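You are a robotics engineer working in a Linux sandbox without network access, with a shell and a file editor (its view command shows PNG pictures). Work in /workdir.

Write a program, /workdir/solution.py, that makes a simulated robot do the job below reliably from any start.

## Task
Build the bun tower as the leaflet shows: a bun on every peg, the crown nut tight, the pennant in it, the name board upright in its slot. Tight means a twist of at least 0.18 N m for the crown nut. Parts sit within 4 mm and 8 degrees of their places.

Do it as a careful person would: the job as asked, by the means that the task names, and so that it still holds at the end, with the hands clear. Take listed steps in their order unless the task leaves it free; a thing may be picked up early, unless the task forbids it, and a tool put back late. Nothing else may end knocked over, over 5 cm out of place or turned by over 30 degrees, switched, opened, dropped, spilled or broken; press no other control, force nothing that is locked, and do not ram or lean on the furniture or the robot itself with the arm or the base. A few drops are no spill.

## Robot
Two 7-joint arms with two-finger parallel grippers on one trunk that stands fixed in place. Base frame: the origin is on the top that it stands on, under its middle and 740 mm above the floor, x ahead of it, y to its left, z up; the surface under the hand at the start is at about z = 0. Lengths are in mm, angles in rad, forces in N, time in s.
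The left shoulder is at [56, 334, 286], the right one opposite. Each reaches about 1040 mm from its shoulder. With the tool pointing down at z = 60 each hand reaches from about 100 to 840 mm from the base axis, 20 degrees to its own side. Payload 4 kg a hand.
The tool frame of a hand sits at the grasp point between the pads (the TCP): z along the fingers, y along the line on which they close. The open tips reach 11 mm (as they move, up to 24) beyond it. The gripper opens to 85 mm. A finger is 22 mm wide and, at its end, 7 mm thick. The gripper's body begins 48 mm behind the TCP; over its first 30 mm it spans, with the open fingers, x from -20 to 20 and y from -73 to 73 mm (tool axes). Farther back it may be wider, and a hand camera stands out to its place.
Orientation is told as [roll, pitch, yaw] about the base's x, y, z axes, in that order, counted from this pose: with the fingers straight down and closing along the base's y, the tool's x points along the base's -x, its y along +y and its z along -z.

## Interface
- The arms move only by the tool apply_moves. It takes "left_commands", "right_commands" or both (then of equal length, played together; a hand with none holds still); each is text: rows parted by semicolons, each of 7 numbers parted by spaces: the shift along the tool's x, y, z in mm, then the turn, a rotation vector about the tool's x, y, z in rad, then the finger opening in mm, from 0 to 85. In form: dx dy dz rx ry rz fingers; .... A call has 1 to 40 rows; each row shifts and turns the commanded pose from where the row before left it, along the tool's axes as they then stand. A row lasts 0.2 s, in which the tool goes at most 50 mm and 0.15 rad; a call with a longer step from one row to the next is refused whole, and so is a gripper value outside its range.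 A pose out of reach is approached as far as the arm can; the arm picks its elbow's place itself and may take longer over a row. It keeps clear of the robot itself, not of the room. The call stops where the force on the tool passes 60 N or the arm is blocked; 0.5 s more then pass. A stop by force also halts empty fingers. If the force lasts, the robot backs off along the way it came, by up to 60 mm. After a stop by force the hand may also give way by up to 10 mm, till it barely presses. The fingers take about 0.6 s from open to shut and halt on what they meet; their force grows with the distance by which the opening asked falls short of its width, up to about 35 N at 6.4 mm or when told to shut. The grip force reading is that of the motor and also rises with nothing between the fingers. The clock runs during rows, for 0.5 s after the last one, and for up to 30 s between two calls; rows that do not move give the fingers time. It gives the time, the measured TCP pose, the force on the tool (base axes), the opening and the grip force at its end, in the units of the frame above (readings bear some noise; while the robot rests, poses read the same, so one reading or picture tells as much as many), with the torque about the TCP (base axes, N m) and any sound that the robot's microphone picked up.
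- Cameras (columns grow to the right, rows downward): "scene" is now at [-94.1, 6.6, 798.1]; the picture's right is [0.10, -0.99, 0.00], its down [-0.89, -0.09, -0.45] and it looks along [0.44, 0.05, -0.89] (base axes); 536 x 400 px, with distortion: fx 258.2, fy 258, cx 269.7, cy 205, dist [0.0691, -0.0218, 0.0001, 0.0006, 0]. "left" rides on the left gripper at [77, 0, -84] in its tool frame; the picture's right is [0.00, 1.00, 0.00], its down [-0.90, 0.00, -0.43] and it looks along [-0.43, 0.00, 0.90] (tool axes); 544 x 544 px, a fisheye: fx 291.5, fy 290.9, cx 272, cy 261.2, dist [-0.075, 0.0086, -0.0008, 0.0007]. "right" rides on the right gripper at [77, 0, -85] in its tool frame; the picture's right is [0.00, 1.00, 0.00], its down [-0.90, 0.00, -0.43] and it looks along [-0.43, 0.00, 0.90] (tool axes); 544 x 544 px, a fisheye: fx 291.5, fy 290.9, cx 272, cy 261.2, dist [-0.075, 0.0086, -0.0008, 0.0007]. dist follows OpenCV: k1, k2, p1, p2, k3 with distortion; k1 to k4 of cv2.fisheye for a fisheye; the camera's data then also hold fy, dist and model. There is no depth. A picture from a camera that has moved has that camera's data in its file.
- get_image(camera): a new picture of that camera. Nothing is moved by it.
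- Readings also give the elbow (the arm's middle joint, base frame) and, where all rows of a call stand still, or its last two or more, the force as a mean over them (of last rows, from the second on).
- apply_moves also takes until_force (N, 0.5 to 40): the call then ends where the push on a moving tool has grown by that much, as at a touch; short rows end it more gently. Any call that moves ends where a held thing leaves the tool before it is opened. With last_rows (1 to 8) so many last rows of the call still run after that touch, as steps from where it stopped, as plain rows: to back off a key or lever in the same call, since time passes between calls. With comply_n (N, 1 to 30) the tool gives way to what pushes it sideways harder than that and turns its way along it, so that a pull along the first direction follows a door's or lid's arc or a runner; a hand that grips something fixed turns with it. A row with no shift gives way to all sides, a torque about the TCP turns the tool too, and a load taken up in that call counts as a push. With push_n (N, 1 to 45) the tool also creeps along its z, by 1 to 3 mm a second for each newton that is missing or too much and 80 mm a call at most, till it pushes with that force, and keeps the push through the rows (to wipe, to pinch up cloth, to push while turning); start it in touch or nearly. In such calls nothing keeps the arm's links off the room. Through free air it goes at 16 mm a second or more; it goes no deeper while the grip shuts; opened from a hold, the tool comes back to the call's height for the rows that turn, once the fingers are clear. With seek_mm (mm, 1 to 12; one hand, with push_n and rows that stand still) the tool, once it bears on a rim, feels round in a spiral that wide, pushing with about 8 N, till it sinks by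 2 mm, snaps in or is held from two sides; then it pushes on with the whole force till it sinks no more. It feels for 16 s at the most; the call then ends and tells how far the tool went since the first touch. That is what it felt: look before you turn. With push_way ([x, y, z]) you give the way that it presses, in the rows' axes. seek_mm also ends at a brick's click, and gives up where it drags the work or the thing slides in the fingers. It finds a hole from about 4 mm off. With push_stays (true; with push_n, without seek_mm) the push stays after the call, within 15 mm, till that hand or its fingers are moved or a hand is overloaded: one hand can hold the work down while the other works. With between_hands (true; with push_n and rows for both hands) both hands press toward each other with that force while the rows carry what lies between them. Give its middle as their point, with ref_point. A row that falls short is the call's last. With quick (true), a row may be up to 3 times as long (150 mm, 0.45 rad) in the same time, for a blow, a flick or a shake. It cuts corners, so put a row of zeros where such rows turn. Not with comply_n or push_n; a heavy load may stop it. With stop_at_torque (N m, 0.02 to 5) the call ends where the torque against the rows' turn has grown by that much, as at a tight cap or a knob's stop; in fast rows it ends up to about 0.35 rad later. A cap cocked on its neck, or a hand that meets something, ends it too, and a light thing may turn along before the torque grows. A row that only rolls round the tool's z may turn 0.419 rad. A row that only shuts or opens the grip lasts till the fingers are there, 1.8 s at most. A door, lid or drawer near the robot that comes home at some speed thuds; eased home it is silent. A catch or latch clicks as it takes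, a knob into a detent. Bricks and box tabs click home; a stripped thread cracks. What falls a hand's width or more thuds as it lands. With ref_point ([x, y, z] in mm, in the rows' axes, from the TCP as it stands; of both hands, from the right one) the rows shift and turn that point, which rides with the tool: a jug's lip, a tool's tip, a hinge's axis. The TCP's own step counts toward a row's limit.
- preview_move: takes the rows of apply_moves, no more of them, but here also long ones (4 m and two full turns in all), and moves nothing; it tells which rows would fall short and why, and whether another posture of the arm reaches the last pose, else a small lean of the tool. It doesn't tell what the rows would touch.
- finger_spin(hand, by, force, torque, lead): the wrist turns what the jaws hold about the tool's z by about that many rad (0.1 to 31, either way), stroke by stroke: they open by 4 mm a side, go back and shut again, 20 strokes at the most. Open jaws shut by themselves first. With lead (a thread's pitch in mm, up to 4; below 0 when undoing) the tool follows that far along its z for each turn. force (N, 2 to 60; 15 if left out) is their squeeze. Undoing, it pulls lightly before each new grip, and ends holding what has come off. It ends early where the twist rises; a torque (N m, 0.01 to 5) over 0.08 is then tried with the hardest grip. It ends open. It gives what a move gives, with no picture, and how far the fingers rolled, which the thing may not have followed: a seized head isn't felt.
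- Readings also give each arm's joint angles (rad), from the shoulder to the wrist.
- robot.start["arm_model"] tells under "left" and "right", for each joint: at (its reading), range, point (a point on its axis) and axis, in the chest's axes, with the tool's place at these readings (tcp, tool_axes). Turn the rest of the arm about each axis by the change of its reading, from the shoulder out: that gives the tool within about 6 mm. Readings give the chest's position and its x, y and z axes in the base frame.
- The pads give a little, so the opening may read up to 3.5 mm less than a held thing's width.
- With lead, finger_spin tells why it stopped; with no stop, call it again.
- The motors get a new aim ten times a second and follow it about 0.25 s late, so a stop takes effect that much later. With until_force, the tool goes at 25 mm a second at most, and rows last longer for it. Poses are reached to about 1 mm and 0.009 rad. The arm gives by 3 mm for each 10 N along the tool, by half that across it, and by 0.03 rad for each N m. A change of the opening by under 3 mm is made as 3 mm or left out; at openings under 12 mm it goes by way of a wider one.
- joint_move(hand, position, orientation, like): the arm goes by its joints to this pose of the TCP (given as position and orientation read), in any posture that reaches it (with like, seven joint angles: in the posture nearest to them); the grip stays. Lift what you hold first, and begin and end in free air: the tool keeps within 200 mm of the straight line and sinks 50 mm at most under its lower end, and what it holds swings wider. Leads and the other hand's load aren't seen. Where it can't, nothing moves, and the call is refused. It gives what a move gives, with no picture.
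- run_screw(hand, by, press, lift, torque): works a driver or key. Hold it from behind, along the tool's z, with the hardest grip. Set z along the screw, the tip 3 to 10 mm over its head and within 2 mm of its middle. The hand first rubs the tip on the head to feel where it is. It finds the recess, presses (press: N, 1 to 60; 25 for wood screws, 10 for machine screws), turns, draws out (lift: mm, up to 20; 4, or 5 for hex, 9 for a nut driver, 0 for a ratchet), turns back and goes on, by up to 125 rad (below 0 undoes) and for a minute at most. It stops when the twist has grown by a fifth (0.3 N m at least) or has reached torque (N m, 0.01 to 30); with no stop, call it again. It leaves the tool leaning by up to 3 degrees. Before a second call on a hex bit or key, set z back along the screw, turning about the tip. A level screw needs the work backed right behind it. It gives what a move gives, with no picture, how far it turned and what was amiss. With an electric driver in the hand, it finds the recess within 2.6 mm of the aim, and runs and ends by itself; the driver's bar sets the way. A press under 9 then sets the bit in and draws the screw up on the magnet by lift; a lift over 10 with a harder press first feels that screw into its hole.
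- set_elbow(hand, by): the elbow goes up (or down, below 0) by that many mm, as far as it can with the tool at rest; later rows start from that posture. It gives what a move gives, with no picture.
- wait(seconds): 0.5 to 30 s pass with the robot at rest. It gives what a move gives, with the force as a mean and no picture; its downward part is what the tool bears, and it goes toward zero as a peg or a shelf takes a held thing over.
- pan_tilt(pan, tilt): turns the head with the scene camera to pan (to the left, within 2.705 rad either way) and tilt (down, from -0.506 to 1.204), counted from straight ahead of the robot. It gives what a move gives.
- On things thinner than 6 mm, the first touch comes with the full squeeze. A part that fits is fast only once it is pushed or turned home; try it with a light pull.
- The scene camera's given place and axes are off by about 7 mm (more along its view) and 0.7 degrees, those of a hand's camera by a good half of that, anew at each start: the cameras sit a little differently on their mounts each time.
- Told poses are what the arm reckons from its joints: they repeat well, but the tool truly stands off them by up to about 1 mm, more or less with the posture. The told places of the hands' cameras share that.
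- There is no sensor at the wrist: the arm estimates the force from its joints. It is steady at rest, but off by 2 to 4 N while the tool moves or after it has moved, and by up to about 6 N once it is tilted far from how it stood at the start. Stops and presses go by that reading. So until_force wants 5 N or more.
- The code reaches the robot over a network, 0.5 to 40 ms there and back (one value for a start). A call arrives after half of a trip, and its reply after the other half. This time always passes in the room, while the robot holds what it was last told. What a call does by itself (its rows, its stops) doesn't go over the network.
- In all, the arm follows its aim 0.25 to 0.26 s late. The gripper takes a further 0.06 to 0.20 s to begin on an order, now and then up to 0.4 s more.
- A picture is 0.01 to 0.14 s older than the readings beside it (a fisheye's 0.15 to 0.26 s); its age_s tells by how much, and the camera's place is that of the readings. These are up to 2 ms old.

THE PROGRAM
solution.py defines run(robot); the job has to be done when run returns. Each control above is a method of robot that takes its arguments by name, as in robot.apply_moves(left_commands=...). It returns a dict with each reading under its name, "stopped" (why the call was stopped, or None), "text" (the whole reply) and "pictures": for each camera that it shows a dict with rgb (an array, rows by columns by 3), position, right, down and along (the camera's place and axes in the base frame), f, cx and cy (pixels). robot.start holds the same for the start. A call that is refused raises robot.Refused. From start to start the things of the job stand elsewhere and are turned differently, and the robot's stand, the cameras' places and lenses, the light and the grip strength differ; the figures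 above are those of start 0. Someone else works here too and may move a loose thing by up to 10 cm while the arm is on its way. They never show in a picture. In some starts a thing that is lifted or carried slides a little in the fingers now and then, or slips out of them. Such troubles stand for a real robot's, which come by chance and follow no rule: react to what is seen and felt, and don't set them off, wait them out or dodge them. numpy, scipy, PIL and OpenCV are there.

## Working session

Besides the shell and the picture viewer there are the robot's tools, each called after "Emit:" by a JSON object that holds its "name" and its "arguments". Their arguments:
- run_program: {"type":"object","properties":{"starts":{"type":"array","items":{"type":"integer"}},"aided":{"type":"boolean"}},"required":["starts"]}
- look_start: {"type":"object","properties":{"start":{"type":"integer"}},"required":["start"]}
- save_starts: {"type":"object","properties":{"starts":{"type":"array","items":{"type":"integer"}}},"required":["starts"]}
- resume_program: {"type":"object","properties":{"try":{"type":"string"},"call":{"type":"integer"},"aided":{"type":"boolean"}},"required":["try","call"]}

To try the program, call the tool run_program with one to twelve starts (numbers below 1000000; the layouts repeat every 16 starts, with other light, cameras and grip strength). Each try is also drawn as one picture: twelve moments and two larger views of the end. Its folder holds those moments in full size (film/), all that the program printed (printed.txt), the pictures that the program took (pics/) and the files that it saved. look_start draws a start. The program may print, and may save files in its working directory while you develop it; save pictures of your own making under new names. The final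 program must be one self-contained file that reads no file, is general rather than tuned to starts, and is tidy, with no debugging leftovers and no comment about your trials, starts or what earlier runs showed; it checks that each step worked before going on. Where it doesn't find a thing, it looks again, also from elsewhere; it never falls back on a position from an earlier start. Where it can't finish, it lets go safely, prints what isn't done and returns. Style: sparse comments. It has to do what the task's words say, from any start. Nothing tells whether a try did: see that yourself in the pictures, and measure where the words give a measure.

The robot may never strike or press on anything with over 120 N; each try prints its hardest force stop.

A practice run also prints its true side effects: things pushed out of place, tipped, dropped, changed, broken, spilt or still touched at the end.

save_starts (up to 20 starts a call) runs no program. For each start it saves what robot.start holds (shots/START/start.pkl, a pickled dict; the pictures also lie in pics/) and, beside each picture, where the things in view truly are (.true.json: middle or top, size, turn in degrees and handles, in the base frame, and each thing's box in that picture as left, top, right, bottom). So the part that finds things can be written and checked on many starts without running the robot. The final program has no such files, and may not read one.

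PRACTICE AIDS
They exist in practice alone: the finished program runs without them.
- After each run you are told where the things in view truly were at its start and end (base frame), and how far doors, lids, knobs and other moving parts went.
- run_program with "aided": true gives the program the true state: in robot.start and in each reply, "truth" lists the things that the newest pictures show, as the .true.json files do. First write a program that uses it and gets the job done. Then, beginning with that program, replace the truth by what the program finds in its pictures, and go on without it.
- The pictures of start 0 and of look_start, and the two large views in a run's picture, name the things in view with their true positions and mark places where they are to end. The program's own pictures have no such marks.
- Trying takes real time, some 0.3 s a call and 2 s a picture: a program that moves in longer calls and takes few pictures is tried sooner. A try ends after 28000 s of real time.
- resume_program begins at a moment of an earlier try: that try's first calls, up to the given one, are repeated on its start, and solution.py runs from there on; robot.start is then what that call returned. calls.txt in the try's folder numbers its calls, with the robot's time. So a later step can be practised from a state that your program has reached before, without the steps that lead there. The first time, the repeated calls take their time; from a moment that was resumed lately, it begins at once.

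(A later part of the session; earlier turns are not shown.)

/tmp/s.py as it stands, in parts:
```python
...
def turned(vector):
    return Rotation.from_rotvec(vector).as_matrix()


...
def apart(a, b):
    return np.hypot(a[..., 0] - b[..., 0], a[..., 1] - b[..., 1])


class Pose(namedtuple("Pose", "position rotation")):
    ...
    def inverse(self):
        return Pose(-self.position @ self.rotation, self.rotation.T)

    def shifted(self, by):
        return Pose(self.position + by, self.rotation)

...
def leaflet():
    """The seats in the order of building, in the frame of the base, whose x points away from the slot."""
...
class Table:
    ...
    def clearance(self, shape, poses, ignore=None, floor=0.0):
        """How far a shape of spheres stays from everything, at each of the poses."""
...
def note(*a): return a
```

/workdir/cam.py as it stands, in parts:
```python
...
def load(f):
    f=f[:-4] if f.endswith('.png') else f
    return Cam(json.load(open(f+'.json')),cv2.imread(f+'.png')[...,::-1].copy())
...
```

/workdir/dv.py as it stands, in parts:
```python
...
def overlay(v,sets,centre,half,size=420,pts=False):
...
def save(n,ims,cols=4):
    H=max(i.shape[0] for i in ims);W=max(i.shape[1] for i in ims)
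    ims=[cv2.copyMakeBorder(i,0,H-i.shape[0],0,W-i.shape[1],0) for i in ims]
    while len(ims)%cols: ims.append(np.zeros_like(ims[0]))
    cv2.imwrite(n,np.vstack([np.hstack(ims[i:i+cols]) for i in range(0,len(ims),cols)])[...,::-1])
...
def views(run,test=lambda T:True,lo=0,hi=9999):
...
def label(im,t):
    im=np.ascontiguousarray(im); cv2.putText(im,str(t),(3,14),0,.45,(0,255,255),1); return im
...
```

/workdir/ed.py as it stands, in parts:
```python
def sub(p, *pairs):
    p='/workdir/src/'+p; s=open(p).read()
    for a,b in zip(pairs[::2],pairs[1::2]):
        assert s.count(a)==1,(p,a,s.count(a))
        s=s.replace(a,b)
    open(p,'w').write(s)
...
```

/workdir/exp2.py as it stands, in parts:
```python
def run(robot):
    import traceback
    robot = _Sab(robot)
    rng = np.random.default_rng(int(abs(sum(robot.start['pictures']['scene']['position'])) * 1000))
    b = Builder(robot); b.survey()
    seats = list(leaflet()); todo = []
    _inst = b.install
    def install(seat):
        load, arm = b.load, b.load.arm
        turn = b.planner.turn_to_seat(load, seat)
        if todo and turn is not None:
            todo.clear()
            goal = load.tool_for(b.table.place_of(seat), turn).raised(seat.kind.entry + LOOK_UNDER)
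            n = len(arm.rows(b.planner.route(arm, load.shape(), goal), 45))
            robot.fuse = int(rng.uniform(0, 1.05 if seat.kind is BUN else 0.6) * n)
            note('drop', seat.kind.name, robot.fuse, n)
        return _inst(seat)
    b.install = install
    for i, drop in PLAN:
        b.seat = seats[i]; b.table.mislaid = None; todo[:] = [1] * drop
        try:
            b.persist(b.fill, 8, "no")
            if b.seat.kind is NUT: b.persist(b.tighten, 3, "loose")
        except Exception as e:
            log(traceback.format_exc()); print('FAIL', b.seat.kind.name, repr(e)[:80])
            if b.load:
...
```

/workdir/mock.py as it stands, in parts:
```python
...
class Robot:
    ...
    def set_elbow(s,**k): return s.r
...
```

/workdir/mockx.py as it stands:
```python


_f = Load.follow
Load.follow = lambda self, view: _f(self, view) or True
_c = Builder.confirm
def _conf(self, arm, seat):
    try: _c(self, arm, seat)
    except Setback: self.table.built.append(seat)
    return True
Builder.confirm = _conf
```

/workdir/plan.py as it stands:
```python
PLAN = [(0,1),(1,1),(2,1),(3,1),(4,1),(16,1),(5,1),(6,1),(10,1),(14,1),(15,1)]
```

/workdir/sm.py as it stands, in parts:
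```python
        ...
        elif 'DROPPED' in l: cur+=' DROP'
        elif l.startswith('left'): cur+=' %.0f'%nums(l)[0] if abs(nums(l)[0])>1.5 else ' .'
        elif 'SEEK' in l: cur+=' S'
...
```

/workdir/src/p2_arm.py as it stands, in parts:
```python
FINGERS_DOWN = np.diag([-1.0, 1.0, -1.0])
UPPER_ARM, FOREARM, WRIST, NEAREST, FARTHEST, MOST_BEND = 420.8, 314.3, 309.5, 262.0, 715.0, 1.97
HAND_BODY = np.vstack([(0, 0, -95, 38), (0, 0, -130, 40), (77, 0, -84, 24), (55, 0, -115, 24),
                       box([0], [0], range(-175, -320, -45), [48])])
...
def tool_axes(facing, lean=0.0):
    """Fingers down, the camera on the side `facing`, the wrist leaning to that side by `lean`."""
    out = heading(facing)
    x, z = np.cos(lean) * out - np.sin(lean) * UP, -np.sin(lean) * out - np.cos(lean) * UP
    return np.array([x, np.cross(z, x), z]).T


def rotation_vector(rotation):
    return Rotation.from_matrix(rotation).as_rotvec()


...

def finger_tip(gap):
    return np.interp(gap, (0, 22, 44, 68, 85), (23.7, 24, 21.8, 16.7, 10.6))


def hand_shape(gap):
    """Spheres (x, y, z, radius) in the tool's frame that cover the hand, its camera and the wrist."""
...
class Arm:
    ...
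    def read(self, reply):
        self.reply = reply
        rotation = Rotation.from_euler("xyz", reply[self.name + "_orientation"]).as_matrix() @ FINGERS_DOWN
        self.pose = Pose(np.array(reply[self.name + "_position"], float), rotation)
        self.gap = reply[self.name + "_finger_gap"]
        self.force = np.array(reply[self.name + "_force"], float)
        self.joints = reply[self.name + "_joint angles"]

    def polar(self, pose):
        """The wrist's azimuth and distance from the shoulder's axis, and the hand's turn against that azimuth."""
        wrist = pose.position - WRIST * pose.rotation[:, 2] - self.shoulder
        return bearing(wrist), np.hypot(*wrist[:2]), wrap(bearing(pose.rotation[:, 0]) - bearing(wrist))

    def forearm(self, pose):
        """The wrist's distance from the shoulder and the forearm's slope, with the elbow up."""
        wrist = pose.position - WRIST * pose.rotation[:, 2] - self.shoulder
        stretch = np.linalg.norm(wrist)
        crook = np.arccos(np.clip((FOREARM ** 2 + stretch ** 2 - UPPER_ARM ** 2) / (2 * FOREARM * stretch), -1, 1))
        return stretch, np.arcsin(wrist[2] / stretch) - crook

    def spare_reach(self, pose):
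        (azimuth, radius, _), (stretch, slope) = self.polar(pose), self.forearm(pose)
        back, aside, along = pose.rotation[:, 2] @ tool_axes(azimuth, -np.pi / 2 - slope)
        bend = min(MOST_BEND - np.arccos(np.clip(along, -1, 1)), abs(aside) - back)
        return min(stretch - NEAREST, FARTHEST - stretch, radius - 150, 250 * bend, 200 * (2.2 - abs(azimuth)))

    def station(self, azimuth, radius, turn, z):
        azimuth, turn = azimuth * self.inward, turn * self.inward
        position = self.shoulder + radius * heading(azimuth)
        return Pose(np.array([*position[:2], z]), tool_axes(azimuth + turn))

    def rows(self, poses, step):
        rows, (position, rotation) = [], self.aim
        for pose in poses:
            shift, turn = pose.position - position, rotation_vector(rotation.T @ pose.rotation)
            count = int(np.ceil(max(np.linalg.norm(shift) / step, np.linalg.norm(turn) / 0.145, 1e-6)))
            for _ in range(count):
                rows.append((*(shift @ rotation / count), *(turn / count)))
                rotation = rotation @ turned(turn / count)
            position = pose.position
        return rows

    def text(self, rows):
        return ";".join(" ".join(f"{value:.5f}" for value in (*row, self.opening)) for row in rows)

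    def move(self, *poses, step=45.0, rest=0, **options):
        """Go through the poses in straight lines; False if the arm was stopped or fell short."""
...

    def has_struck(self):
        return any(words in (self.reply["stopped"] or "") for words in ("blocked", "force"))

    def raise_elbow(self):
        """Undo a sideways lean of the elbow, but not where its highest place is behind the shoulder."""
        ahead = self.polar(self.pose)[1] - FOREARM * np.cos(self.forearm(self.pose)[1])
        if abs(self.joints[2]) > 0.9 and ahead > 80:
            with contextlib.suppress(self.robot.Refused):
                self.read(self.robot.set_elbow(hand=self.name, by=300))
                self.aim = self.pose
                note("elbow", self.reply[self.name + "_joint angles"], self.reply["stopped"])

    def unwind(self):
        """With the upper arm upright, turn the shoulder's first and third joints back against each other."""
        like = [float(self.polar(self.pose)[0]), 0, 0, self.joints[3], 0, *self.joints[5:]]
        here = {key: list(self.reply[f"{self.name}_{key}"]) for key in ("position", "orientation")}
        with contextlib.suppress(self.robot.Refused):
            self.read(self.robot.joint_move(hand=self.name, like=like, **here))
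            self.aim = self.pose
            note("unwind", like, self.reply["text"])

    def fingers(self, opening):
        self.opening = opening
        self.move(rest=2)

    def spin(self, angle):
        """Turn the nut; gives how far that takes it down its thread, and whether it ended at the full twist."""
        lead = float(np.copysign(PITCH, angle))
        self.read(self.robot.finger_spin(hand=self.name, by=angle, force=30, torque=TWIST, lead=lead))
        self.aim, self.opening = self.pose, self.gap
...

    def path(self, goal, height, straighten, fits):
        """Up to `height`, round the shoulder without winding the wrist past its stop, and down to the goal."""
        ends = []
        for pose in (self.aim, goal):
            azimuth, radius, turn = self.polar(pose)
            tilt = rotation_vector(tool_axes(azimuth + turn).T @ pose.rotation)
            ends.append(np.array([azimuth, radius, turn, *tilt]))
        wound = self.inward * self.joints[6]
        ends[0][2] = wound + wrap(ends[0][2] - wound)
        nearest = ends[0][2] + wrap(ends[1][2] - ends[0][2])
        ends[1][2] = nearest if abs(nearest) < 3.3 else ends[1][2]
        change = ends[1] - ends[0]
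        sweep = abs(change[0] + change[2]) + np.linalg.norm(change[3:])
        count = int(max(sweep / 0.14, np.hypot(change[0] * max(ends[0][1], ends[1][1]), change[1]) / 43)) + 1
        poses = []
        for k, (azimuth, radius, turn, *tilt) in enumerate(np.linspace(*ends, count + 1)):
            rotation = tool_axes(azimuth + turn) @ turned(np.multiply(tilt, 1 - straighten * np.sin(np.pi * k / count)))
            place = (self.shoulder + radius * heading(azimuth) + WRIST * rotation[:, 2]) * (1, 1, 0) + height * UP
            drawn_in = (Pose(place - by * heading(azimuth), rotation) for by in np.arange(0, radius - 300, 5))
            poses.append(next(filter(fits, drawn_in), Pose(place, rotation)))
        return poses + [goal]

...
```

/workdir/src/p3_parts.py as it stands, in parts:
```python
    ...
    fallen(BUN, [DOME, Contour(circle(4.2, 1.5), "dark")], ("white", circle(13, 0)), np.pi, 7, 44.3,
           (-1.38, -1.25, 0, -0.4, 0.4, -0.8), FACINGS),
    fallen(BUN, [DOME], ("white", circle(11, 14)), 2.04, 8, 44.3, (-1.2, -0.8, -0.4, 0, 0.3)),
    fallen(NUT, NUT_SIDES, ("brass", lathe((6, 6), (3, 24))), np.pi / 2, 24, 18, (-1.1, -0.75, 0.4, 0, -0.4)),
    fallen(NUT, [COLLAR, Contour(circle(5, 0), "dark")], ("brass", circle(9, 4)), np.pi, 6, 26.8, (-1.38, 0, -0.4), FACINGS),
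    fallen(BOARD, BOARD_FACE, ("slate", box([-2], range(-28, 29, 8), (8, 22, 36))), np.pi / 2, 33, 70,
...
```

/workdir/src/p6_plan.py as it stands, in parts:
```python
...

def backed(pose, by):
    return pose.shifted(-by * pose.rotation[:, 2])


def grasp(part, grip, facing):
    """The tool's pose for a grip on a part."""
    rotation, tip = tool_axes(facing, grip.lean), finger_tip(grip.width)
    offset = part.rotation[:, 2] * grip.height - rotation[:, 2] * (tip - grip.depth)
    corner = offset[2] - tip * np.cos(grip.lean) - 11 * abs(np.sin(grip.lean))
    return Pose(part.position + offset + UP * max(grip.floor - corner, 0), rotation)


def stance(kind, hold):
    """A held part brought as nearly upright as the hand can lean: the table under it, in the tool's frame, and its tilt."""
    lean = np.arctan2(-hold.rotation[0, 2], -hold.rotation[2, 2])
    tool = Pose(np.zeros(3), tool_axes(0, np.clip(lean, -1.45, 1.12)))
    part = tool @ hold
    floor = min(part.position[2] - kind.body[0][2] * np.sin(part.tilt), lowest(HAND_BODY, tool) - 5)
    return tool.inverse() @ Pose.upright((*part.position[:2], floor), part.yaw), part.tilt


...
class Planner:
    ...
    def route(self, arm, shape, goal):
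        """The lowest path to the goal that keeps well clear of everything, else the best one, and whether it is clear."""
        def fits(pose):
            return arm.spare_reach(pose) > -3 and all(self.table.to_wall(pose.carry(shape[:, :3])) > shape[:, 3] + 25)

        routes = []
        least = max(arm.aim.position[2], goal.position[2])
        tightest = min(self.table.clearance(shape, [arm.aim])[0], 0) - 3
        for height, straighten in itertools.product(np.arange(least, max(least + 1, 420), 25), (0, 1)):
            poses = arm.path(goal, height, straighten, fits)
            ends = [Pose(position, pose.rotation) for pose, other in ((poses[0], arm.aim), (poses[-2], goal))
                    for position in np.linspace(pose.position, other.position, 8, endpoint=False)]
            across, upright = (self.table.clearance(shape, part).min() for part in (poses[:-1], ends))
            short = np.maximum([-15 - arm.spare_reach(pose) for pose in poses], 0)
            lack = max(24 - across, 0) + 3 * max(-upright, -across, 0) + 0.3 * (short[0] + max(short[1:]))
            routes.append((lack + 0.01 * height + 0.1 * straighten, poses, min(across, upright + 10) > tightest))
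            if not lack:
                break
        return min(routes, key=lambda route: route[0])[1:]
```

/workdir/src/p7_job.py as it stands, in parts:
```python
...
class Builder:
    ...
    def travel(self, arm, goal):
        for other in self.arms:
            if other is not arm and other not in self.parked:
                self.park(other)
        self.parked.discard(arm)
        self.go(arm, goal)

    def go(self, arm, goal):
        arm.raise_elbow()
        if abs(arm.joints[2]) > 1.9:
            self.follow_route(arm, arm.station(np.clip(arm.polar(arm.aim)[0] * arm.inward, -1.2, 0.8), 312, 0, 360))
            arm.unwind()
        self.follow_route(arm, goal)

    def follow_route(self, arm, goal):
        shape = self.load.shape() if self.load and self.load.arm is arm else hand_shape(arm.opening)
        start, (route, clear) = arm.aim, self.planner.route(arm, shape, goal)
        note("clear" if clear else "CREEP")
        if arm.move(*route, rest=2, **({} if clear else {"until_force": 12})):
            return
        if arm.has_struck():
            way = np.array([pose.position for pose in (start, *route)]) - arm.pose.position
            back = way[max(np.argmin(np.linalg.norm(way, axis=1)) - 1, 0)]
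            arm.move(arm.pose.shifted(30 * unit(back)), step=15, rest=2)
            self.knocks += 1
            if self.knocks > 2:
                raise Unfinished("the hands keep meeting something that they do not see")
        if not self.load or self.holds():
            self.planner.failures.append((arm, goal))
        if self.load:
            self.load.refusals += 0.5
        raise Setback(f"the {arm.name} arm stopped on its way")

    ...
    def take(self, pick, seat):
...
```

Emit:
{"name": "run_program", "arguments": {"starts": [0], "aided": true}}

```text
start 0: the program ran to its end; ended at 10 s after 5 calls; force stops 0; side effects: none; picture: runs/028_start0/film.png
truly, at the start (base frame, mm): bun tower base middle [384.0, -12.0, 92.0], turned -85.0 degrees; wide tower tier middle [315.0, -244.0, 26.0], turned -62.0 degrees; small tower tier middle [580.0, -403.0, 26.0], turned 44.0 degrees; model bun middle [341.0, 328.0, 16.0], turned -162.0 degrees; model bun middle [217.0, 109.0, 16.0], turned -27.0 degrees; model bun middle [265.0, 371.0, 16.0], turned -176.0 degrees; model bun middle [337.0, 140.0, 16.0], turned 77.0 degrees; model bun middle [195.0, 417.0, 16.0], turned 80.0 degrees; model bun middle [455.0, 193.0, 16.0], turned -79.0 degrees; model bun middle [339.0, 252.0, 16.0], turned -21.0 degrees; model bun middle [219.0, 287.0, 16.0], turned -28.0 degrees; model bun middle [216.0, -65.0, 16.0], turned 177.0 degrees; model bun middle [433.0, 272.0, 16.0], turned -22.0 degrees; model bun middle [570.0, 419.0, 16.0], turned 172.0 degrees; model bun middle [536.0, 237.0, 16.0], turned -3.0 degrees; pennant middle [494.0, -254.0, 43.0], turned 4.0 degrees
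truly, at the end (base frame, mm): bun tower base middle [384.0, -12.0, 92.0], turned -85.0 degrees; wide tower tier middle [315.0, -244.0, 26.0], turned -62.0 degrees; small tower tier middle [580.0, -403.0, 26.0], turned 44.0 degrees; model bun middle [341.0, 328.0, 16.0], turned -162.0 degrees; model bun middle [217.0, 109.0, 16.0], turned -27.0 degrees; model bun middle [265.0, 371.0, 16.0], turned -176.0 degrees; model bun middle [337.0, 140.0, 16.0], turned 77.0 degrees; model bun middle [195.0, 417.0, 16.0], turned 80.0 degrees; model bun middle [455.0, 193.0, 16.0], turned -79.0 degrees; model bun middle [339.0, 252.0, 16.0], turned -21.0 degrees; model bun middle [219.0, 287.0, 16.0], turned -28.0 degrees; model bun middle [216.0, -65.0, 16.0], turned 177.0 degrees; model bun middle [433.0, 272.0, 16.0], turned -22.0 degrees; model bun middle [570.0, 419.0, 16.0], turned 172.0 degrees; model bun middle [536.0, 237.0, 16.0], turned -3.0 degrees; pennant middle [494.0, -254.0, 43.0], turned 4.0 degrees
8 [-0.129, 0.0, -0.127, 1.564, 0.002, 1.581, 0.002] None
9 [-0.129, 0.0, -0.127, 1.564, 0.002, 1.581, 0.002] None
refused it found no way there; nothing moved
refused it found no way there; nothing moved
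10 [-0.129, 0.0, -0.127, 1.564, 0.002, 1.581, 0.002] None
```

```bash
cd /workdir && cat ed.py && rm -rf src_bak2 && cp -r src src_bak2 && python3 - <<'E'
from ed import *
import re
def rep(f,a,b):
    s=open('src/'+f).read(); assert s.count(a)==1,(f,a,s.count(a)); open('src/'+f,'w').write(s.replace(a,b))
def btw(f,a,b,new):
    s=open('src/'+f).read(); i=s.index(a); j=s.index(b,i) if b else len(s); open('src/'+f,'w').write(s[:i]+new+s[j:])
rep('p3_parts.py','(-1.38, -1.25, 0, -0.4, 0.4, -0.8)','(-1.25, 0, -0.4, 0.4, -0.8)')
rep('p3_parts.py','(-1.38, 0, -0.4)','(-1.25, 0, -0.4)')
rep('p6_plan.py','np.clip(lean, -1.45, 1.12)','np.clip(lean, -1.25, 1.12)')
rep('p2_arm.py','def finger_tip(gap):','''def backed(pose, by):
    return pose.shifted(-by * pose.rotation[:, 2])


def steps(start, end, step=45.0):
    """The straight way from one pose on to another, in steps that a row can take."""
    shift, turn = end.position - start.position, rotation_vector(start.rotation.T @ end.rotation)
    count = int(np.ceil(max(np.linalg.norm(shift) / step - 1e-6, np.linalg.norm(turn) / 0.145, 1e-6)))
    return [Pose(start.position + share * shift, start.rotation @ turned(share * turn))
            for share in np.arange(1, count + 1) / count]


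def finger_tip(gap):''')
btw('p6_plan.py','def backed','def grasp','')
rep('p2_arm.py','HAND_BODY = ','EASY_LEAN = 0.7  # leaning farther, the hand drags the elbow down and may flip the wrist\nHAND_BODY = ')
btw('p2_arm.py','    def rows','    def text','''    def rows(self, poses, step):
        way = [self.aim]
        for pose in poses:
            way += steps(way[-1], pose, step)
        moves = (start.inverse() @ end for start, end in zip(way, way[1:]))
        return [(*move.position, *rotation_vector(move.rotation)) for move in moves]

''')
s=open('src/p2_arm.py').read().replace('wrist = pose.position - WRIST * pose.rotation[:, 2] - self.shoulder','wrist = backed(pose, WRIST).position - self.shoulder'); open('src/p2_arm.py','w').write(s)
btw('p2_arm.py','    def raise_elbow','    def fingers','''    def raise_elbow(self):
        """Undo a sideways lean of the elbow, but not all of it where its highest place is behind the shoulder."""
        slope = self.forearm(self.pose)[1]
        ahead = self.polar(self.pose)[1] - FOREARM * np.cos(slope) > 80
        sag = backed(self.pose, WRIST).position[2] - FOREARM * np.sin(slope) - self.reply[self.name + "_elbow"][2]
        if sag > 60 or ahead and abs(self.joints[2]) > 0.9:
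            with contextlib.suppress(self.robot.Refused):
                self.read(self.robot.set_elbow(hand=self.name, by=300 if ahead else float(min(sag - 30, 300))))
                self.aim = self.pose
                note("elbow", round(sag), ahead, self.reply[self.name + "_joint angles"], self.reply["stopped"])

    def unwind(self, station):
        """Take the plain posture at a station near the shoulder; a flipped wrist is first straightened and rolled."""
        azimuth, slope = self.polar(station)[0], self.forearm(station)[1]
        plain = [azimuth, 0, 0, np.pi / 2 - slope, 0, np.pi / 2 + slope, 0]
        straight = backed(Pose(backed(station, WRIST).position, tool_axes(azimuth, -plain[5])), -WRIST)
        stages = [(straight, [*self.joints[:5], 0, self.joints[6]]), (straight, [*plain[:5], 0, 0])] * (self.joints[5] < 0)
        for pose, like in stages + [(station, plain)]:
            angles = Rotation.from_matrix(pose.rotation @ FINGERS_DOWN).as_euler("xyz")
            with contextlib.suppress(self.robot.Refused):
                self.read(self.robot.joint_move(hand=self.name, position=pose.position.tolist(),
                                                orientation=angles.tolist(), like=list(map(float, like))))
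                note("unwind", np.array(self.joints), self.reply["stopped"])
        self.aim = self.pose

''')
btw('p2_arm.py','    def path','        wound =','''    def path(self, goal, height, straighten, fits):
        """At `height`, from over the hand to over the goal: round the shoulder, and not past the wrist's stop."""
        ends = []
        for pose in (self.aim, goal):
            tilt = rotation_vector(tool_axes(pose.yaw).T @ pose.rotation)
            tilt *= EASY_LEAN / max(np.linalg.norm(tilt), EASY_LEAN)
            ends.append(np.array([*self.polar(Pose(pose.position, tool_axes(pose.yaw) @ turned(tilt))), *tilt]))
''')
rep('p2_arm.py','return poses + [goal]','return poses')
btw('p6_plan.py','            ends = [Pose(position','            if not lack','''            up, down = steps(arm.aim, poses[0], 22), steps(poses[-1], goal, 22)
            across, upright = (self.table.clearance(shape, part).min() for part in (poses, up + down[:-1]))
            short = [max(0, *(-15 - arm.spare_reach(pose) for pose in part)) for part in (up, poses[1:] + down)]
            lack = max(24 - across, 0) + 3 * max(-upright, -across, 0) + 0.3 * sum(short)
            way = steps(arm.aim, poses[0]) + poses[1:] + steps(poses[-1], goal)
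            routes.append((lack + 0.01 * height + 0.1 * straighten, way, min(across, upright + 10) > tightest))
''')
btw('p7_job.py','    def go(self','        if arm.has_struck','''    def go(self, arm, goal):
        arm.raise_elbow()
        flipped = arm.joints[5] < 0
        if flipped or abs(arm.joints[2]) > 1.9:
            azimuth, _, turn = np.multiply(arm.polar(arm.aim), arm.inward)
            azimuth = np.clip(azimuth, -1.2, -1.2 if flipped else 0.8)
            self.follow_route(arm, arm.station(azimuth, 312, np.copysign(1.5, turn), 360))
            arm.unwind(arm.station(azimuth, 312, 0, 360))
        self.follow_route(arm, goal)

    def follow_route(self, arm, goal):
        shape = self.load.shape() if self.load and self.load.arm is arm else hand_shape(arm.opening)
        start, (route, clear) = arm.aim, self.planner.route(arm, shape, goal)
        note("clear" if clear else "CREEP")
        if arm.sweep(route, **({} if clear else {"until_force": 12})):
            return
''')
rep('p2_arm.py','    def has_struck','''    def sweep(self, route, **options):
        """Follow a route, halting now and then to raise the elbow if the hand leans far at one of its ends."""
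        stride = 5 if np.pi - min(self.aim.tilt, route[-1].tilt) > EASY_LEAN else len(route)
        while len(route) > stride:
            if not self.move(*route[:stride], **options):
                return False
            self.raise_elbow()
            route = route[stride:]
        return self.move(*route, rest=2, **options)

    def has_struck''')
E
sed -i 's/n = len(arm.rows(b.planner.route(arm, load.shape(), goal), 45))/n = len(b.planner.route(arm, load.shape(), goal)[0])/' exp2.py; ./mk.sh mockx.py; cat mock.py | head -60
```

```text
def sub(p, *pairs):
    p='/workdir/src/'+p; s=open(p).read()
    for a,b in zip(pairs[::2],pairs[1::2]):
        assert s.count(a)==1,(p,a,s.count(a))
        s=s.replace(a,b)
    open(p,'w').write(s)
def between(p,a,b,new):
    p='/workdir/src/'+p; s=open(p).read(); i=s.index(a); j=s.index(b,i+1) if b else len(s)
    open(p,'w').write(s[:i]+new+s[j:])
unused globals []
long lines [] lines 1658
"""crash test: python3 mock.py RUN [max pictures] -- kinematics only, pictures = nearest saved one"""
import sys,os,glob,json,pickle,numpy as np,cv2,runpy,gc
from scipy.spatial.transform import Rotation as R
run=sys.argv[1]; most=int(sys.argv[2]) if len(sys.argv)>2 else 150
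F=sorted(glob.glob(f'/workdir/keep/{run}/pics/*.png')); J={f:json.load(open(f[:-4]+'.json')) for f in F}
def pic(f): return dict(J[f],rgb=cv2.imread(f)[...,::-1].copy())
D=np.diag([-1.,1,-1])
class Enough(BaseException): pass
class Robot:
    class Refused(Exception): pass
    def __init__(s):
        s.start=pickle.load(open(f'/workdir/shots/{int(run.split("start")[1])%16}/start.pkl','rb')); s.r=dict(s.start); s.n=0
        for c in s.start['pictures']:
            f=[f for f in F if f.endswith(f'000_{c}.png')]
            if f: s.start['pictures'][c]=pic(f[0])
    def pose(s,a): return np.array(s.r[a+'_position'],float),R.from_euler('xyz',s.r[a+'_orientation']).as_matrix()@D
    def apply_moves(s,**k):
        key=[n for n in k if n.endswith('_commands')][0]; a=key[:-9]; p,Q=s.pose(a); rows=k[key].split(';'); assert 0<len(rows)<=40
        for row in rows:
            v=np.array(row.split(),float); assert np.linalg.norm(v[:3])<=50 and np.linalg.norm(v[3:6])<=.15 and 0<=v[6]<=85,row
            p=p+Q@v[:3]; Q=Q@R.from_rotvec(v[3:6]).as_matrix()
        g=v[6]
        if g==0:
            f=sys._getframe()
            while f and 'grip' not in f.f_locals: f=f.f_back
            g=f.f_locals['grip'].width if f else (0 if ' 85;' in k[key] else s.r[a+'_finger_gap'])
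        s.r=dict(s.r,**{a+'_position':p,a+'_orientation':R.from_matrix(Q@D).as_euler('xyz'),a+'_finger_gap':g,a+'_joint angles':[0]*7},stopped=None,text='',t=s.r['t']+.2*len(rows)); return s.r
    def get_image(s,camera):
        s.n+=1
        if s.n>most: raise Enough
        p,Q=s.pose(camera); c=p+Q@[77,0,-84]; al=Q@[-.43,0,.9]
        f=min((f for f in F if f.endswith(camera+'.png')),key=lambda f:np.linalg.norm(c-J[f]['position'])+150*np.linalg.norm(al-J[f]['along']))
        return {'pictures':{camera:pic(f)},'text':'','stopped':None,'truth':[]}
    def set_elbow(s,**k): return s.r
    def finger_spin(s,hand,**k):
        s.r=dict(s.r,stopped='the twist at the wrist rose',**{'fingers rolled':k['by'],hand+'_position':s.pose(hand)[0]-[0,0,7.5*np.sign(k['by'])]}); return s.r
os.makedirs('/tmp/mock',exist_ok=True); os.chdir('/tmp/mock')
try: runpy.run_path('/workdir/solution.py')['run'](Robot())
except Enough: print('enough')
```

```bash
cd /workdir && python3 - <<'E'
from ed import *
sub('p2_arm.py','''        stages = [(straight, [*self.joints[:5], 0, self.joints[6]]), (straight, [*plain[:5], 0, 0])] * (self.joints[5] < 0)
        for pose, like in stages + [(station, plain)]:
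''','''        stages = [(straight, [*self.joints[:5], 0, self.joints[6]]), (straight, [*plain[:5], 0, 0]), (station, plain)]
        for pose, like in stages if self.is_flipped() else stages[-1:]:
''','    def raise_elbow','''    def is_flipped(self):
        return self.joints[5] < 0

    def raise_elbow''','wound = self.inward * self.joints[6]','wound = 0 if self.is_flipped() else self.inward * self.joints[6]')
sub('p7_job.py','''        flipped = arm.joints[5] < 0
        if flipped or''','        if arm.is_flipped() or','-1.2 if flipped else','-1.2 if arm.is_flipped() else')
s=open('exp2.py').read()
s=s.replace("    seats = list(leaflet()); todo = []\n","""    seats = list(leaflet()); todo = []
    if FLIP:
        arm = b.arms[int(rng.integers(2))]; st = arm.station(-1.2, 312, 0, 360); b.travel(arm, st)
        az, sl = arm.polar(st)[0], arm.forearm(st)[1]; sg = rng.choice([-1, 1])
        straight = backed(Pose(backed(st, WRIST).position, tool_axes(az, -np.pi / 2 - sl)), -WRIST)
        for pose, like in ((straight, [0, 0, 0]), (straight, [2.7 * sg, 0, 0]), (Pose(st.position, tool_axes(az + 2.5)), [2.7 * sg, -1.5, -.6])):
            try:
                arm.read(robot.joint_move(hand=arm.name, position=pose.position.tolist(), orientation=Rotation.from_matrix(pose.rotation @ FINGERS_DOWN).as_euler('xyz').tolist(), like=[float(x) for x in [az, 0, 0, 1.7] + like]))
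                note('flip', np.array(arm.joints))
            except robot.Refused as e: note('flip refused', e)
        arm.aim = arm.pose
        b.travel(arm, arm.station(0, 400, 0, 360))
""")
open('exp2.py','w').write(s)
open('plan.py','w').write("PLAN = [(0,1),(1,1),(2,1),(3,1),(4,1),(5,0),(6,1),(10,0),(14,1),(15,1)]\nFLIP = 1\n")
s=open('mock.py').read()
s=s.replace("    def set_elbow(s,**k): return s.r\n","    def set_elbow(s,**k): return s.r\n    def joint_move(s,hand,position,orientation,like):\n        s.r=dict(s.r,stopped=None,**{hand+'_position':position,hand+'_orientation':orientation,hand+'_joint angles':like}); return s.r\n")
open('mock.py','w').write(s)
s=open('sm.py').read().replace("elif l.startswith('left'):","elif l.startswith('left '):")
open('sm.py','w').write(s)
E
./mk.sh mockx.py sab.py plan.py exp2.py; (time python3 mock.py 027_start69 70) 2>&1 | sort | uniq -c | tail -12; grep -c CREEP /tmp/mock/log.txt; grep "^flip\|^unwind" /tmp/mock/log.txt
```

```text
unused globals []
long lines [] lines 1660
      1 
      4 bun: it fell from the fingers
      3 bun: it has to be taken another way
      9 bun: it is not where it was
      3 bun: the left arm stopped on its way
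      1 bun: the right arm stopped on its way
      1 enough
      1 real	1m51.367s
      1 sys	0m0.911s
      1 user	2m1.568s
0
flip [-1.2  0.   0.   1.7  0.   0.   0. ]
flip [-1.2  0.   0.   1.7 -2.7  0.   0. ]
flip [-1.2  0.   0.   1.7 -2.7 -1.5 -0.6]
unwind [-1.2  0.   0.   1.7  0.   1.5  0. ] None
```

Emit:
{"name": "run_program", "arguments": {"starts": [21,15,17,28], "aided": true}}

```text
start 21: the program ran to its end; ended at 1648 s after 523 calls; force stops 0; side effects: none; picture: runs/029_start21/film.png
truly, at the start (base frame, mm): bun tower base middle [335.0, -268.0, 92.0], turned -85.0 degrees; wide tower tier middle [108.0, -504.0, 26.0], turned -83.0 degrees; small tower tier middle [410.0, -611.0, 26.0], turned 176.0 degrees; model bun middle [123.0, -251.0, 16.0], turned -18.0 degrees; model bun middle [108.0, 84.0, 16.0], turned 81.0 degrees; model bun middle [328.0, -31.0, 16.0], turned -1.0 degrees; model bun middle [31.0, -121.0, 16.0], turned 126.0 degrees; model bun middle [251.0, -422.0, 16.0], turned 101.0 degrees; model bun middle [338.0, 79.0, 16.0], turned -57.0 degrees; model bun middle [509.0, 27.0, 16.0], turned -61.0 degrees; model bun middle [431.0, 113.0, 16.0], turned -58.0 degrees; model bun middle [301.0, -124.0, 16.0], turned 139.0 degrees; model bun middle [181.0, -86.0, 16.0], turned 37.0 degrees; model bun middle [435.0, 21.0, 16.0], turned 29.0 degrees; model bun middle [439.0, -62.0, 16.0], turned 174.0 degrees; pennant middle [354.0, -508.0, 43.0], turned -26.0 degrees
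truly, at the end (base frame, mm): bun tower base middle [335.0, -267.0, 92.0], turned -85.0 degrees; wide tower tier middle [345.0, -266.0, 96.0], turned 5.0 degrees; small tower tier middle [345.0, -266.0, 148.0], turned -85.0 degrees; model bun middle [360.0, -204.0, 40.0], turned 17.0 degrees; model bun middle [108.0, 84.0, 16.0], turned 81.0 degrees; model bun middle [312.0, -106.0, 16.0], turned 2.0 degrees; model bun middle [378.0, -227.0, 92.0], turned 86.0 degrees; model bun middle [288.0, -416.0, 16.0], turned 64.0 degrees; model bun middle [419.0, 8.0, 16.0], turned 51.0 degrees; model bun middle [370.0, -325.0, 40.0], turned -176.0 degrees; model bun middle [431.0, 113.0, 16.0], turned -58.0 degrees; model bun middle [408.0, -261.0, 40.0], turned -171.0 degrees; model bun middle [297.0, -308.0, 40.0], turned 9.0 degrees; model bun middle [445.0, -132.0, 16.0], turned -68.0 degrees; model bun middle [290.0, -233.0, 40.0], turned -99.0 degrees; pennant middle [371.0, -388.0, 14.0], turned -73.0 degrees
bun: the left arm stopped on its way
bun: it fell from the fingers
bun: the left arm stopped on its way
bun: it fell from the fingers
bun: the left arm stopped on its way
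bun: it fell from the fingers
bun: the left arm stopped on its way
bun: it fell from the fingers
bun: the right arm stopped on its way
bun: it fell from the fingers
bun: the left arm stopped on its way
bun: it fell from the fingers
crown nut: the right arm stopped on its way
crown nut: it fell from the fingers
crown nut: the fingers did not close on it
pennant: the right arm stopped on its way
pennant: it fell from the fingers
pennant: it is not where it was
pennant: it is not where it was
pennant: it is not where it was
pennant: it is not where it was
pennant: it is not where it was
pennant: it is not where it was
FAIL pennant Unfinished('no')

start 15: the program ran to its end; ended at 1492 s after 460 calls; force stops 0; side effects: bt bun0 on the floor; picture: runs/029_start15/film.png
truly, at the start (base frame, mm): bun tower base middle [273.0, -572.0, 92.0], turned -90.0 degrees; wide tower tier middle [43.0, -778.0, 26.0], turned 4.0 degrees; small tower tier middle [291.0, -926.0, 26.0], turned -16.0 degrees; model bun middle [36.0, -579.0, 16.0], turned -157.0 degrees; model bun middle [5.0, -156.0, 16.0], turned -37.0 degrees; model bun middle [443.0, -318.0, 16.0], turned 77.0 degrees; model bun middle [456.0, -200.0, 16.0], turned 7.0 degrees; model bun middle [164.0, -404.0, 16.0], turned -24.0 degrees; model bun middle [307.0, -389.0, 16.0], turned 89.0 degrees; model bun middle [205.0, -264.0, 16.0], turned -50.0 degrees; model bun middle [170.0, -177.0, 16.0], turned -118.0 degrees; model bun middle [236.0, -83.0, 16.0], turned 86.0 degrees; model bun middle [341.0, -122.0, 16.0], turned -54.0 degrees; model bun middle [4.0, -498.0, 16.0], turned 139.0 degrees; model bun middle [315.0, -310.0, 16.0], turned -148.0 degrees; pennant middle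 [290.0, -807.0, 43.0], turned 16.0 degrees
truly, at the end (base frame, mm): bun tower base middle [272.0, -573.0, 92.0], turned -90.0 degrees; wide tower tier middle [282.0, -574.0, 96.0], turned 0.0 degrees; small tower tier middle [282.0, -574.0, 148.0], turned 29.0 degrees; model bun middle [5.0, -156.0, 16.0], turned -37.0 degrees; model bun middle [230.0, -536.0, 40.0], turned 137.0 degrees; model bun middle [318.0, -537.0, 92.0], turned -8.0 degrees; model bun middle [347.0, -573.0, 40.0], turned -101.0 degrees; model bun middle [399.0, -478.0, 16.0], turned 135.0 degrees; model bun middle [301.0, -634.0, 40.0], turned -168.0 degrees; model bun middle [170.0, -177.0, 16.0], turned -118.0 degrees; model bun middle [236.0, -83.0, 16.0], turned 86.0 degrees; model bun middle [341.0, -122.0, 16.0], turned -54.0 degrees; model bun middle [231.0, -611.0, 40.0], turned 148.0 degrees; model bun middle [302.0, -513.0, 40.0], turned 169.0 degrees; pennant middle [368.0, -718.0, 3.0], turned 178.0 degrees; name board middle [251.0, -747.0, 30.0], turned -74.0 degrees
bun: the right arm stopped on its way
bun: it fell from the fingers
bun: the right arm stopped on its way
bun: it fell from the fingers
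bun: the right arm stopped on its way
bun: it fell from the fingers
bun: the right arm stopped on its way
bun: it fell from the fingers
bun: the right arm stopped on its way
bun: it fell from the fingers
bun: the right arm stopped on its way
bun: it fell from the fingers
bun: the right arm stopped on its way
bun: it fell from the fingers
crown nut: the right arm stopped on its way
crown nut: it fell from the fingers
pennant: the right arm stopped on its way
pennant: it fell from the fingers
pennant: no way to take it was seen
pennant: no way to take it was seen
pennant: no way to take it was seen
pennant: no way to take it was seen
pennant: no way to take it was seen
pennant: no way to take it was seen
FAIL pennant Unfinished('no')

start 17: the program ran to its end; ended at 1799 s after 537 calls; force stops 0; side effects: none; picture: runs/029_start17/film.png
truly, at the start (base frame, mm): bun tower base middle [303.0, -227.0, 92.0], turned -101.0 degrees; wide tower tier middle [265.0, -438.0, 26.0], turned -96.0 degrees; small tower tier middle [477.0, -587.0, 26.0], turned 9.0 degrees; model bun middle [197.0, -40.0, 16.0], turned 100.0 degrees; model bun middle [393.0, 101.0, 16.0], turned 59.0 degrees; model bun middle [128.0, -146.0, 16.0], turned 100.0 degrees; model bun middle [73.0, 160.0, 16.0], turned 138.0 degrees; model bun middle [311.0, 37.0, 16.0], turned 112.0 degrees; model bun middle [464.0, 5.0, 16.0], turned 113.0 degrees; model bun middle [575.0, 49.0, 16.0], turned -71.0 degrees; model bun middle [144.0, 71.0, 16.0], turned -20.0 degrees; model bun middle [454.0, -77.0, 16.0], turned -25.0 degrees; model bun middle [431.0, 202.0, 16.0], turned 60.0 degrees; model bun middle [229.0, 116.0, 16.0], turned -44.0 degrees; model bun middle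 [299.0, 278.0, 16.0], turned -90.0 degrees; pennant middle [445.0, -479.0, 43.0], turned 3.0 degrees
truly, at the end (base frame, mm): bun tower base middle [303.0, -228.0, 92.0], turned -101.0 degrees; wide tower tier middle [314.0, -229.0, 96.0], turned -11.0 degrees; small tower tier middle [314.0, -229.0, 148.0], turned 19.0 degrees; model bun middle [196.0, -148.0, 16.0], turned -126.0 degrees; model bun middle [411.0, 15.0, 16.0], turned -105.0 degrees; model bun middle [-39.0, -67.0, 19.0], turned 151.0 degrees; model bun middle [73.0, 160.0, 16.0], turned 138.0 degrees; model bun middle [345.0, -174.0, 40.0], turned 85.0 degrees; model bun middle [270.0, -182.0, 40.0], turned -12.0 degrees; model bun middle [321.0, -293.0, 40.0], turned 67.0 degrees; model bun middle [255.0, -256.0, 40.0], turned -32.0 degrees; model bun middle [377.0, -242.0, 40.0], turned -97.0 degrees; model bun middle [465.0, 207.0, 16.0], turned 112.0 degrees; model bun middle [357.0, -200.0, 92.0], turned 34.0 degrees; model bun middle [299.0, 278.0, 16.0], turned -90.0 degrees; pennant middle [472.0, -294.0, 3.0], turned -55.0 degrees
bun: the left arm stopped on its way
bun: it fell from the fingers
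bun: the left arm stopped on its way
bun: it fell from the fingers
bun: the left arm stopped on its way
bun: it fell from the fingers
bun: the left arm stopped on its way
bun: it fell from the fingers
bun: the right arm stopped on its way
bun: it fell from the fingers
bun: the left arm stopped on its way
bun: it fell from the fingers
crown nut: the left arm stopped on its way
crown nut: it fell from the fingers
crown nut: the fingers did not close on it
crown nut: the fingers did not close on it
pennant: the right arm stopped on its way
pennant: it fell from the fingers
pennant: no way to take it was seen
pennant: no way to take it was seen
pennant: no way to take it was seen
pennant: no way to take it was seen
pennant: no way to take it was seen
pennant: no way to take it was seen
FAIL pennant Unfinished('no')

start 28: the program ran to its end; ended at 1918 s after 534 calls; force stops 0; side effects: bt bun2 on the floor; picture: runs/029_start28/film.png
truly, at the start (base frame, mm): bun tower base middle [311.0, -61.0, 92.0], turned -92.0 degrees; wide tower tier middle [295.0, -255.0, 26.0], turned -91.0 degrees; small tower tier middle [396.0, -438.0, 26.0], turned 144.0 degrees; model bun middle [188.0, 117.0, 16.0], turned 36.0 degrees; model bun middle [329.0, 307.0, 16.0], turned -107.0 degrees; model bun middle [529.0, 259.0, 16.0], turned -12.0 degrees; model bun middle [60.0, 241.0, 16.0], turned -63.0 degrees; model bun middle [302.0, 116.0, 16.0], turned 159.0 degrees; model bun middle [247.0, 210.0, 16.0], turned -119.0 degrees; model bun middle [422.0, 183.0, 16.0], turned -19.0 degrees; model bun middle [159.0, 332.0, 16.0], turned 170.0 degrees; model bun middle [463.0, 22.0, 16.0], turned -16.0 degrees; model bun middle [491.0, 194.0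, 16.0], turned -175.0 degrees; model bun middle [497.0, 393.0, 16.0], turned 136.0 degrees; model bun middle [89.0, 125.0, 16.0], turned -118.0 degrees; pennant middle [467.0, -318.0, 43.0], turned -12.0 degrees
truly, at the end (base frame, mm): bun tower base middle [302.0, -11.0, 92.0], turned -88.0 degrees; wide tower tier middle [313.0, -10.0, 96.0], turned -89.0 degrees; small tower tier middle [312.0, -10.0, 148.0], turned -90.0 degrees; model bun middle [334.0, -71.0, 40.0], turned 179.0 degrees; model bun middle [348.0, 26.0, 92.0], turned 15.0 degrees; model bun middle [376.0, -9.0, 40.0], turned -154.0 degrees; model bun middle [259.0, 26.0, 40.0], turned -42.0 degrees; model bun middle [419.0, 155.0, 16.0], turned 59.0 degrees; model bun middle [159.0, 332.0, 16.0], turned 170.0 degrees; model bun middle [512.0, -100.0, 16.0], turned 146.0 degrees; model bun middle [261.0, -49.0, 40.0], turned 61.0 degrees; model bun middle [497.0, 393.0, 16.0], turned 136.0 degrees; model bun middle [290.0, -25.0, 46.0], turned 138.0 degrees; pennant middle [214.0, -166.0, 3.0], turned 60.0 degrees; name board middle [463.0, -247.0, 30.0], turned -102.0 degrees; crown nut middle [312.0, -10.0, 190.0], turned -157.0 degrees
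bun: the left arm stopped on its way
bun: it fell from the fingers
bun: the right arm stopped on its way
bun: it fell from the fingers
bun: the left arm stopped on its way
bun: it fell from the fingers
bun: the right arm stopped on its way
bun: it fell from the fingers
bun: the left arm stopped on its way
bun: it fell from the fingers
bun: the left arm stopped on its way
bun: it fell from the fingers
crown nut: the left arm stopped on its way
crown nut: it fell from the fingers
pennant: the right arm stopped on its way
pennant: it fell from the fingers
pennant: the left arm stopped on its way
pennant: the right arm stopped on its way
pennant: the left arm stopped on its way
pennant: the right arm stopped on its way
pennant: the left arm stopped on its way
FAIL pennant Unfinished('no')
```

```bash
cd /workdir && cp -r runs/029_* keep/; rm -rf keep/020_* ; python3 sm.py runs/029_* | sed 's/ DROP <the [a-z]* arm stopped on i[t]*> <it fell from the fingers>/ DROP/g; s/ <no way to take it was seen>/ NOWAY/g;s/ <it is not where it was>/ NOT/g'; grep -h "^flip\|^unwind" runs/029_*/log.txt | head -14; grep -B1 "stopped on its way" runs/029_start28/log.txt | tail -14 | grep -v "^##\|^--" | cut -c1-260
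```

```text
029_start15  UNWIND UNWIND UNWIND | bun:r-0.25 UNWIND DROP | bun:r0.6 11 . | bun:r-0.25 DROP | bun:r-0.25 <the right arm stopped on i> <it fell from the fingers> | bun:r-0.25 7 . | bun:r0.45 DROP | bun:r-0.25 CREEP . | bun:r0.25 DROP C(0.0,0.0|0.0) C(0.0,0.0|0.0) C(0.0,0.0|0.0) | bun:r0.25 10 8 . | bun:r0.45 DROP | wid:r0.45 t0.4 . | bun:r DROP C(0.0,0.0|0.0) C(0.0,0.0|0.0) C(0.0,0.0|0.0) | bun:r . | sma:r t-4.7 . | cro:r DROP | cro:r . sp205 sp202 sp202 sp200 | pen:r DROP NOWAY NOWAY NOWAY NOWAY NOWAY NOWAY <## FAIL pennant Unfinished>
029_start17  UNWIND UNWIND UNWIND | bun:l UNWIND DROP C(0.0,0.0|0.0) C(0.0,0.0|0.0) C(0.0,0.0|0.0) | bun:l . | bun:l DROP | bun:l . | bun:l DROP | bun:l . | bun:l DROP | bun:l T? . C(-3.1,-1.5|0.87) | bun:r DROP | bun:r-0.25 CREEP . | wid:r0.45 t4.1 . | bun:l DROP | bun:l . | sma:r t6.4 . | cro:r0.65 DOWN | cro:l DROP | cro:r0.4F94 <the fingers did not close > | cro:r0.4F93 <the fingers did not close > | cro:lF89 DOWN | cro:l . sp206 sp204 sp201 sp201 | pen:r DROP NOWAY NOWAY NOWAY NOWAY NOWAY NOWAY <## FAIL pennant Unfinished>
029_start21  UNWIND UNWIND UNWIND | bun:l DROP C(0.0,0.0|0.0) C(0.0,0.0|0.0) C(0.0,0.0|0.0) | bun:r . | bun:l-0.25 DROP | bun:l0.45 . C(-0.9,2.8|0.61) | bun:l DROP | bun:l . | bun:l DROP C(0.0,0.0|0.0) C(0.0,0.0|0.0) C(0.0,0.0|0.0) | bun:l 8 8 2 2 | bun:r DROP | bun:r H(1.2,1.2,2.4|140,-132,1|0.59) . | wid:r0.45 t-6.3 14 8 . | bun:l DROP | bun:l . | sma:r t6.3 . | cro:r DROP | cro:r0.4F89 <the fingers did not close > | cro:r-0.75F89 DOWN | cro:r . sp206 sp203 sp201 | pen:r DROP | pen:r NOT | pen:r NOT | pen:r NOT | pen:r NOT | pen:r NOT | pen:r NOT <## FAIL pennant Unfinished>
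029_start28  UNWIND UNWIND UNWIND | bun:l UNWIND DROP C(0.0,0.0|0.0) C(0.0,0.0|0.0) C(0.0,0.0|0.0) | bun:l . | bun:r DROP C(0.0,0.0|0.0) C(0.0,0.0|0.0) C(0.0,0.0|0.0) | bun:l . | bun:l DROP | bun:r . | bun:r DROP | bun:l . | bun:l DROP C(0.0,0.0|0.0) C(0.0,0.0|0.0) C(0.0,0.0|0.0) | bun:l . | wid:r0.45 t0.7 . | bun:l DROP | bun:r0.6 10 10 8 . q2 | sma:r t-6.4 6 . | cro:l DROP | cro:l . sp206 sp204 sp200 sp200 | pen:r DROP | pen:l-0.4F86 DOWN-lying | pen:l-0.7F86 <the left arm stopped on it> | pen:r-0.7F86 <the right arm stopped on i> | pen:l-0.7F86 <the left arm stopped on it> | pen:r-0.7F86 <the right arm stopped on i> | pen:l-0.7F86 <the left arm stopped on it> <## FAIL pennant Unfinished>
flip [ 0.4 -0.2  1.3  1.7 -1.4 -0.3  1.6]
flip [ 0.4 -0.2  1.3  1.7 -1.4 -0.2  1.6]
flip [ 1.  -0.9  0.9  1.7 -2.4 -1.9 -0.5]
unwind [ 0.3  0.3  1.9  1.7 -1.7  0.4  1.4] None
unwind [ 0.4 -0.2  1.3  1.7 -1.5 -0.3  1.7] None
unwind [ 0.8 -0.7  1.1  1.7  0.6  1.7 -0.9] None
unwind [ 0.3 -0.   0.3  1.7  0.   1.5  0. ] None
flip [ 0.4 -0.2  1.3  1.7 -1.4 -0.3  1.6]
flip [ 0.7 -0.6  1.2  1.7  1.9  0.8 -1.3]
flip [ 0.3  0.3  1.9  1.7  2.9 -1.5  1.1]
unwind [-0.6 -0.   0.5  1.7  0.3  0.  -0.3] None
unwind [ 0.4 -0.2  1.3  1.7 -1.4 -0.3  1.6] None
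unwind [ 0.8 -0.7  1.1  1.7  0.6  1.7 -0.9] None
unwind [ 0.4 -0.   0.4  1.7  0.   1.5  0. ] None
  1793 l [ 133.4 -140.7   79.5] err [ -1.   -5.6 139.1] [ 12  26 -24] F [-1.5  0.5 -3.2] g 35.5 q 0.4 0.7 -1.8  left hand out of reach, approached as far as the arm can: row 11 (row 11: the arm would meet the robot's body; short by 6.0 mm and 0.035 rad)
  1815 r [ 133.4 -140.7   79.5] err [ 3.   1.1 74.4] [ 1 -3 -7] F [-1.8 -1.5  0.9] g 36.4 q 0.0 1.1 -2.8  right hand out of reach, approached as far as the arm can: row 9 (row 9: the arm would meet the robot's body; short by 28.0 mm and 0.0 rad)
  1844 l [ 133.4 -140.7   79.5] err [  2.2  -0.3 174.1] [ 0 -6  2] F [-2.6  0.9 -3.6] g 35.5 q 0.4 0.8 -1.8  left hand out of reach, approached as far as the arm can: row 8 (row 8: the arm would meet the robot's body; short by 38.0 mm and 0.0 rad)
  1871 r [ 133.4 -140.7   79.5] err [-0.3 -1.2 77.7] [ 4 -4 -3] F [-3.2 -2.   1.3] g 36.4 q -0.0 1.1 -2.8  right hand out of reach, approached as far as the arm can: row 10 (row 10: the arm would meet the robot's body; short by 39.0 mm and 0.0 rad)
  1904 l [ 133.4 -140.7   79.5] err [  1.1   0.1 154.5] [3 1 0] F [-1.4  1.8 -3.5] g 35.5 q -1.5 1.7 -2.3  left hand out of reach, approached as far as the arm can: row 9 (row 9: the arm would meet the robot's body; short by 39.0 mm and 0.0 rad)
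```

```bash
cd /workdir && grep "^tower" runs/029_start28/log.txt | cut -c12-40 | tr '\n' ' '; cat > t36.py <<'E'
from dv import *
ims=[]
for run,p in (('029_start21',(371,-388,10)),('029_start15',(368,-718,3)),('029_start17',(472,-294,3))):
    p=np.array(p,float)
    vs=list(views(run,lambda T:apart(T.position,p)<130 and T.position[2]<260,lo=480))[-6:]
    for v in vs[:1]+vs[-1:]: ims.append(label(overlay(v,[],p,130,330),run[4:]+' %d'%v.k))
save('v/a.png',ims,3)
E
python3 t36.py
```

```text
[311.7 -11.5   0. ] [1.6 0.   [312.  -11.7   0. ] [1.4 0.   [312.1 -10.8   0. ] [1.6 0.   [312.  -10.8   0. ] [2.6 0.   [311.6 -11.2   0. ] [1.9 0.   [311.6 -11.1   0. ] [1.8 0.   [311.8 -10.5   0. ] [ 1.8 -1. [312.4  -9.9   0. ] [ 1.8 -0. [312.5  -9.2   0. ] [ 1.8 -0. 
```

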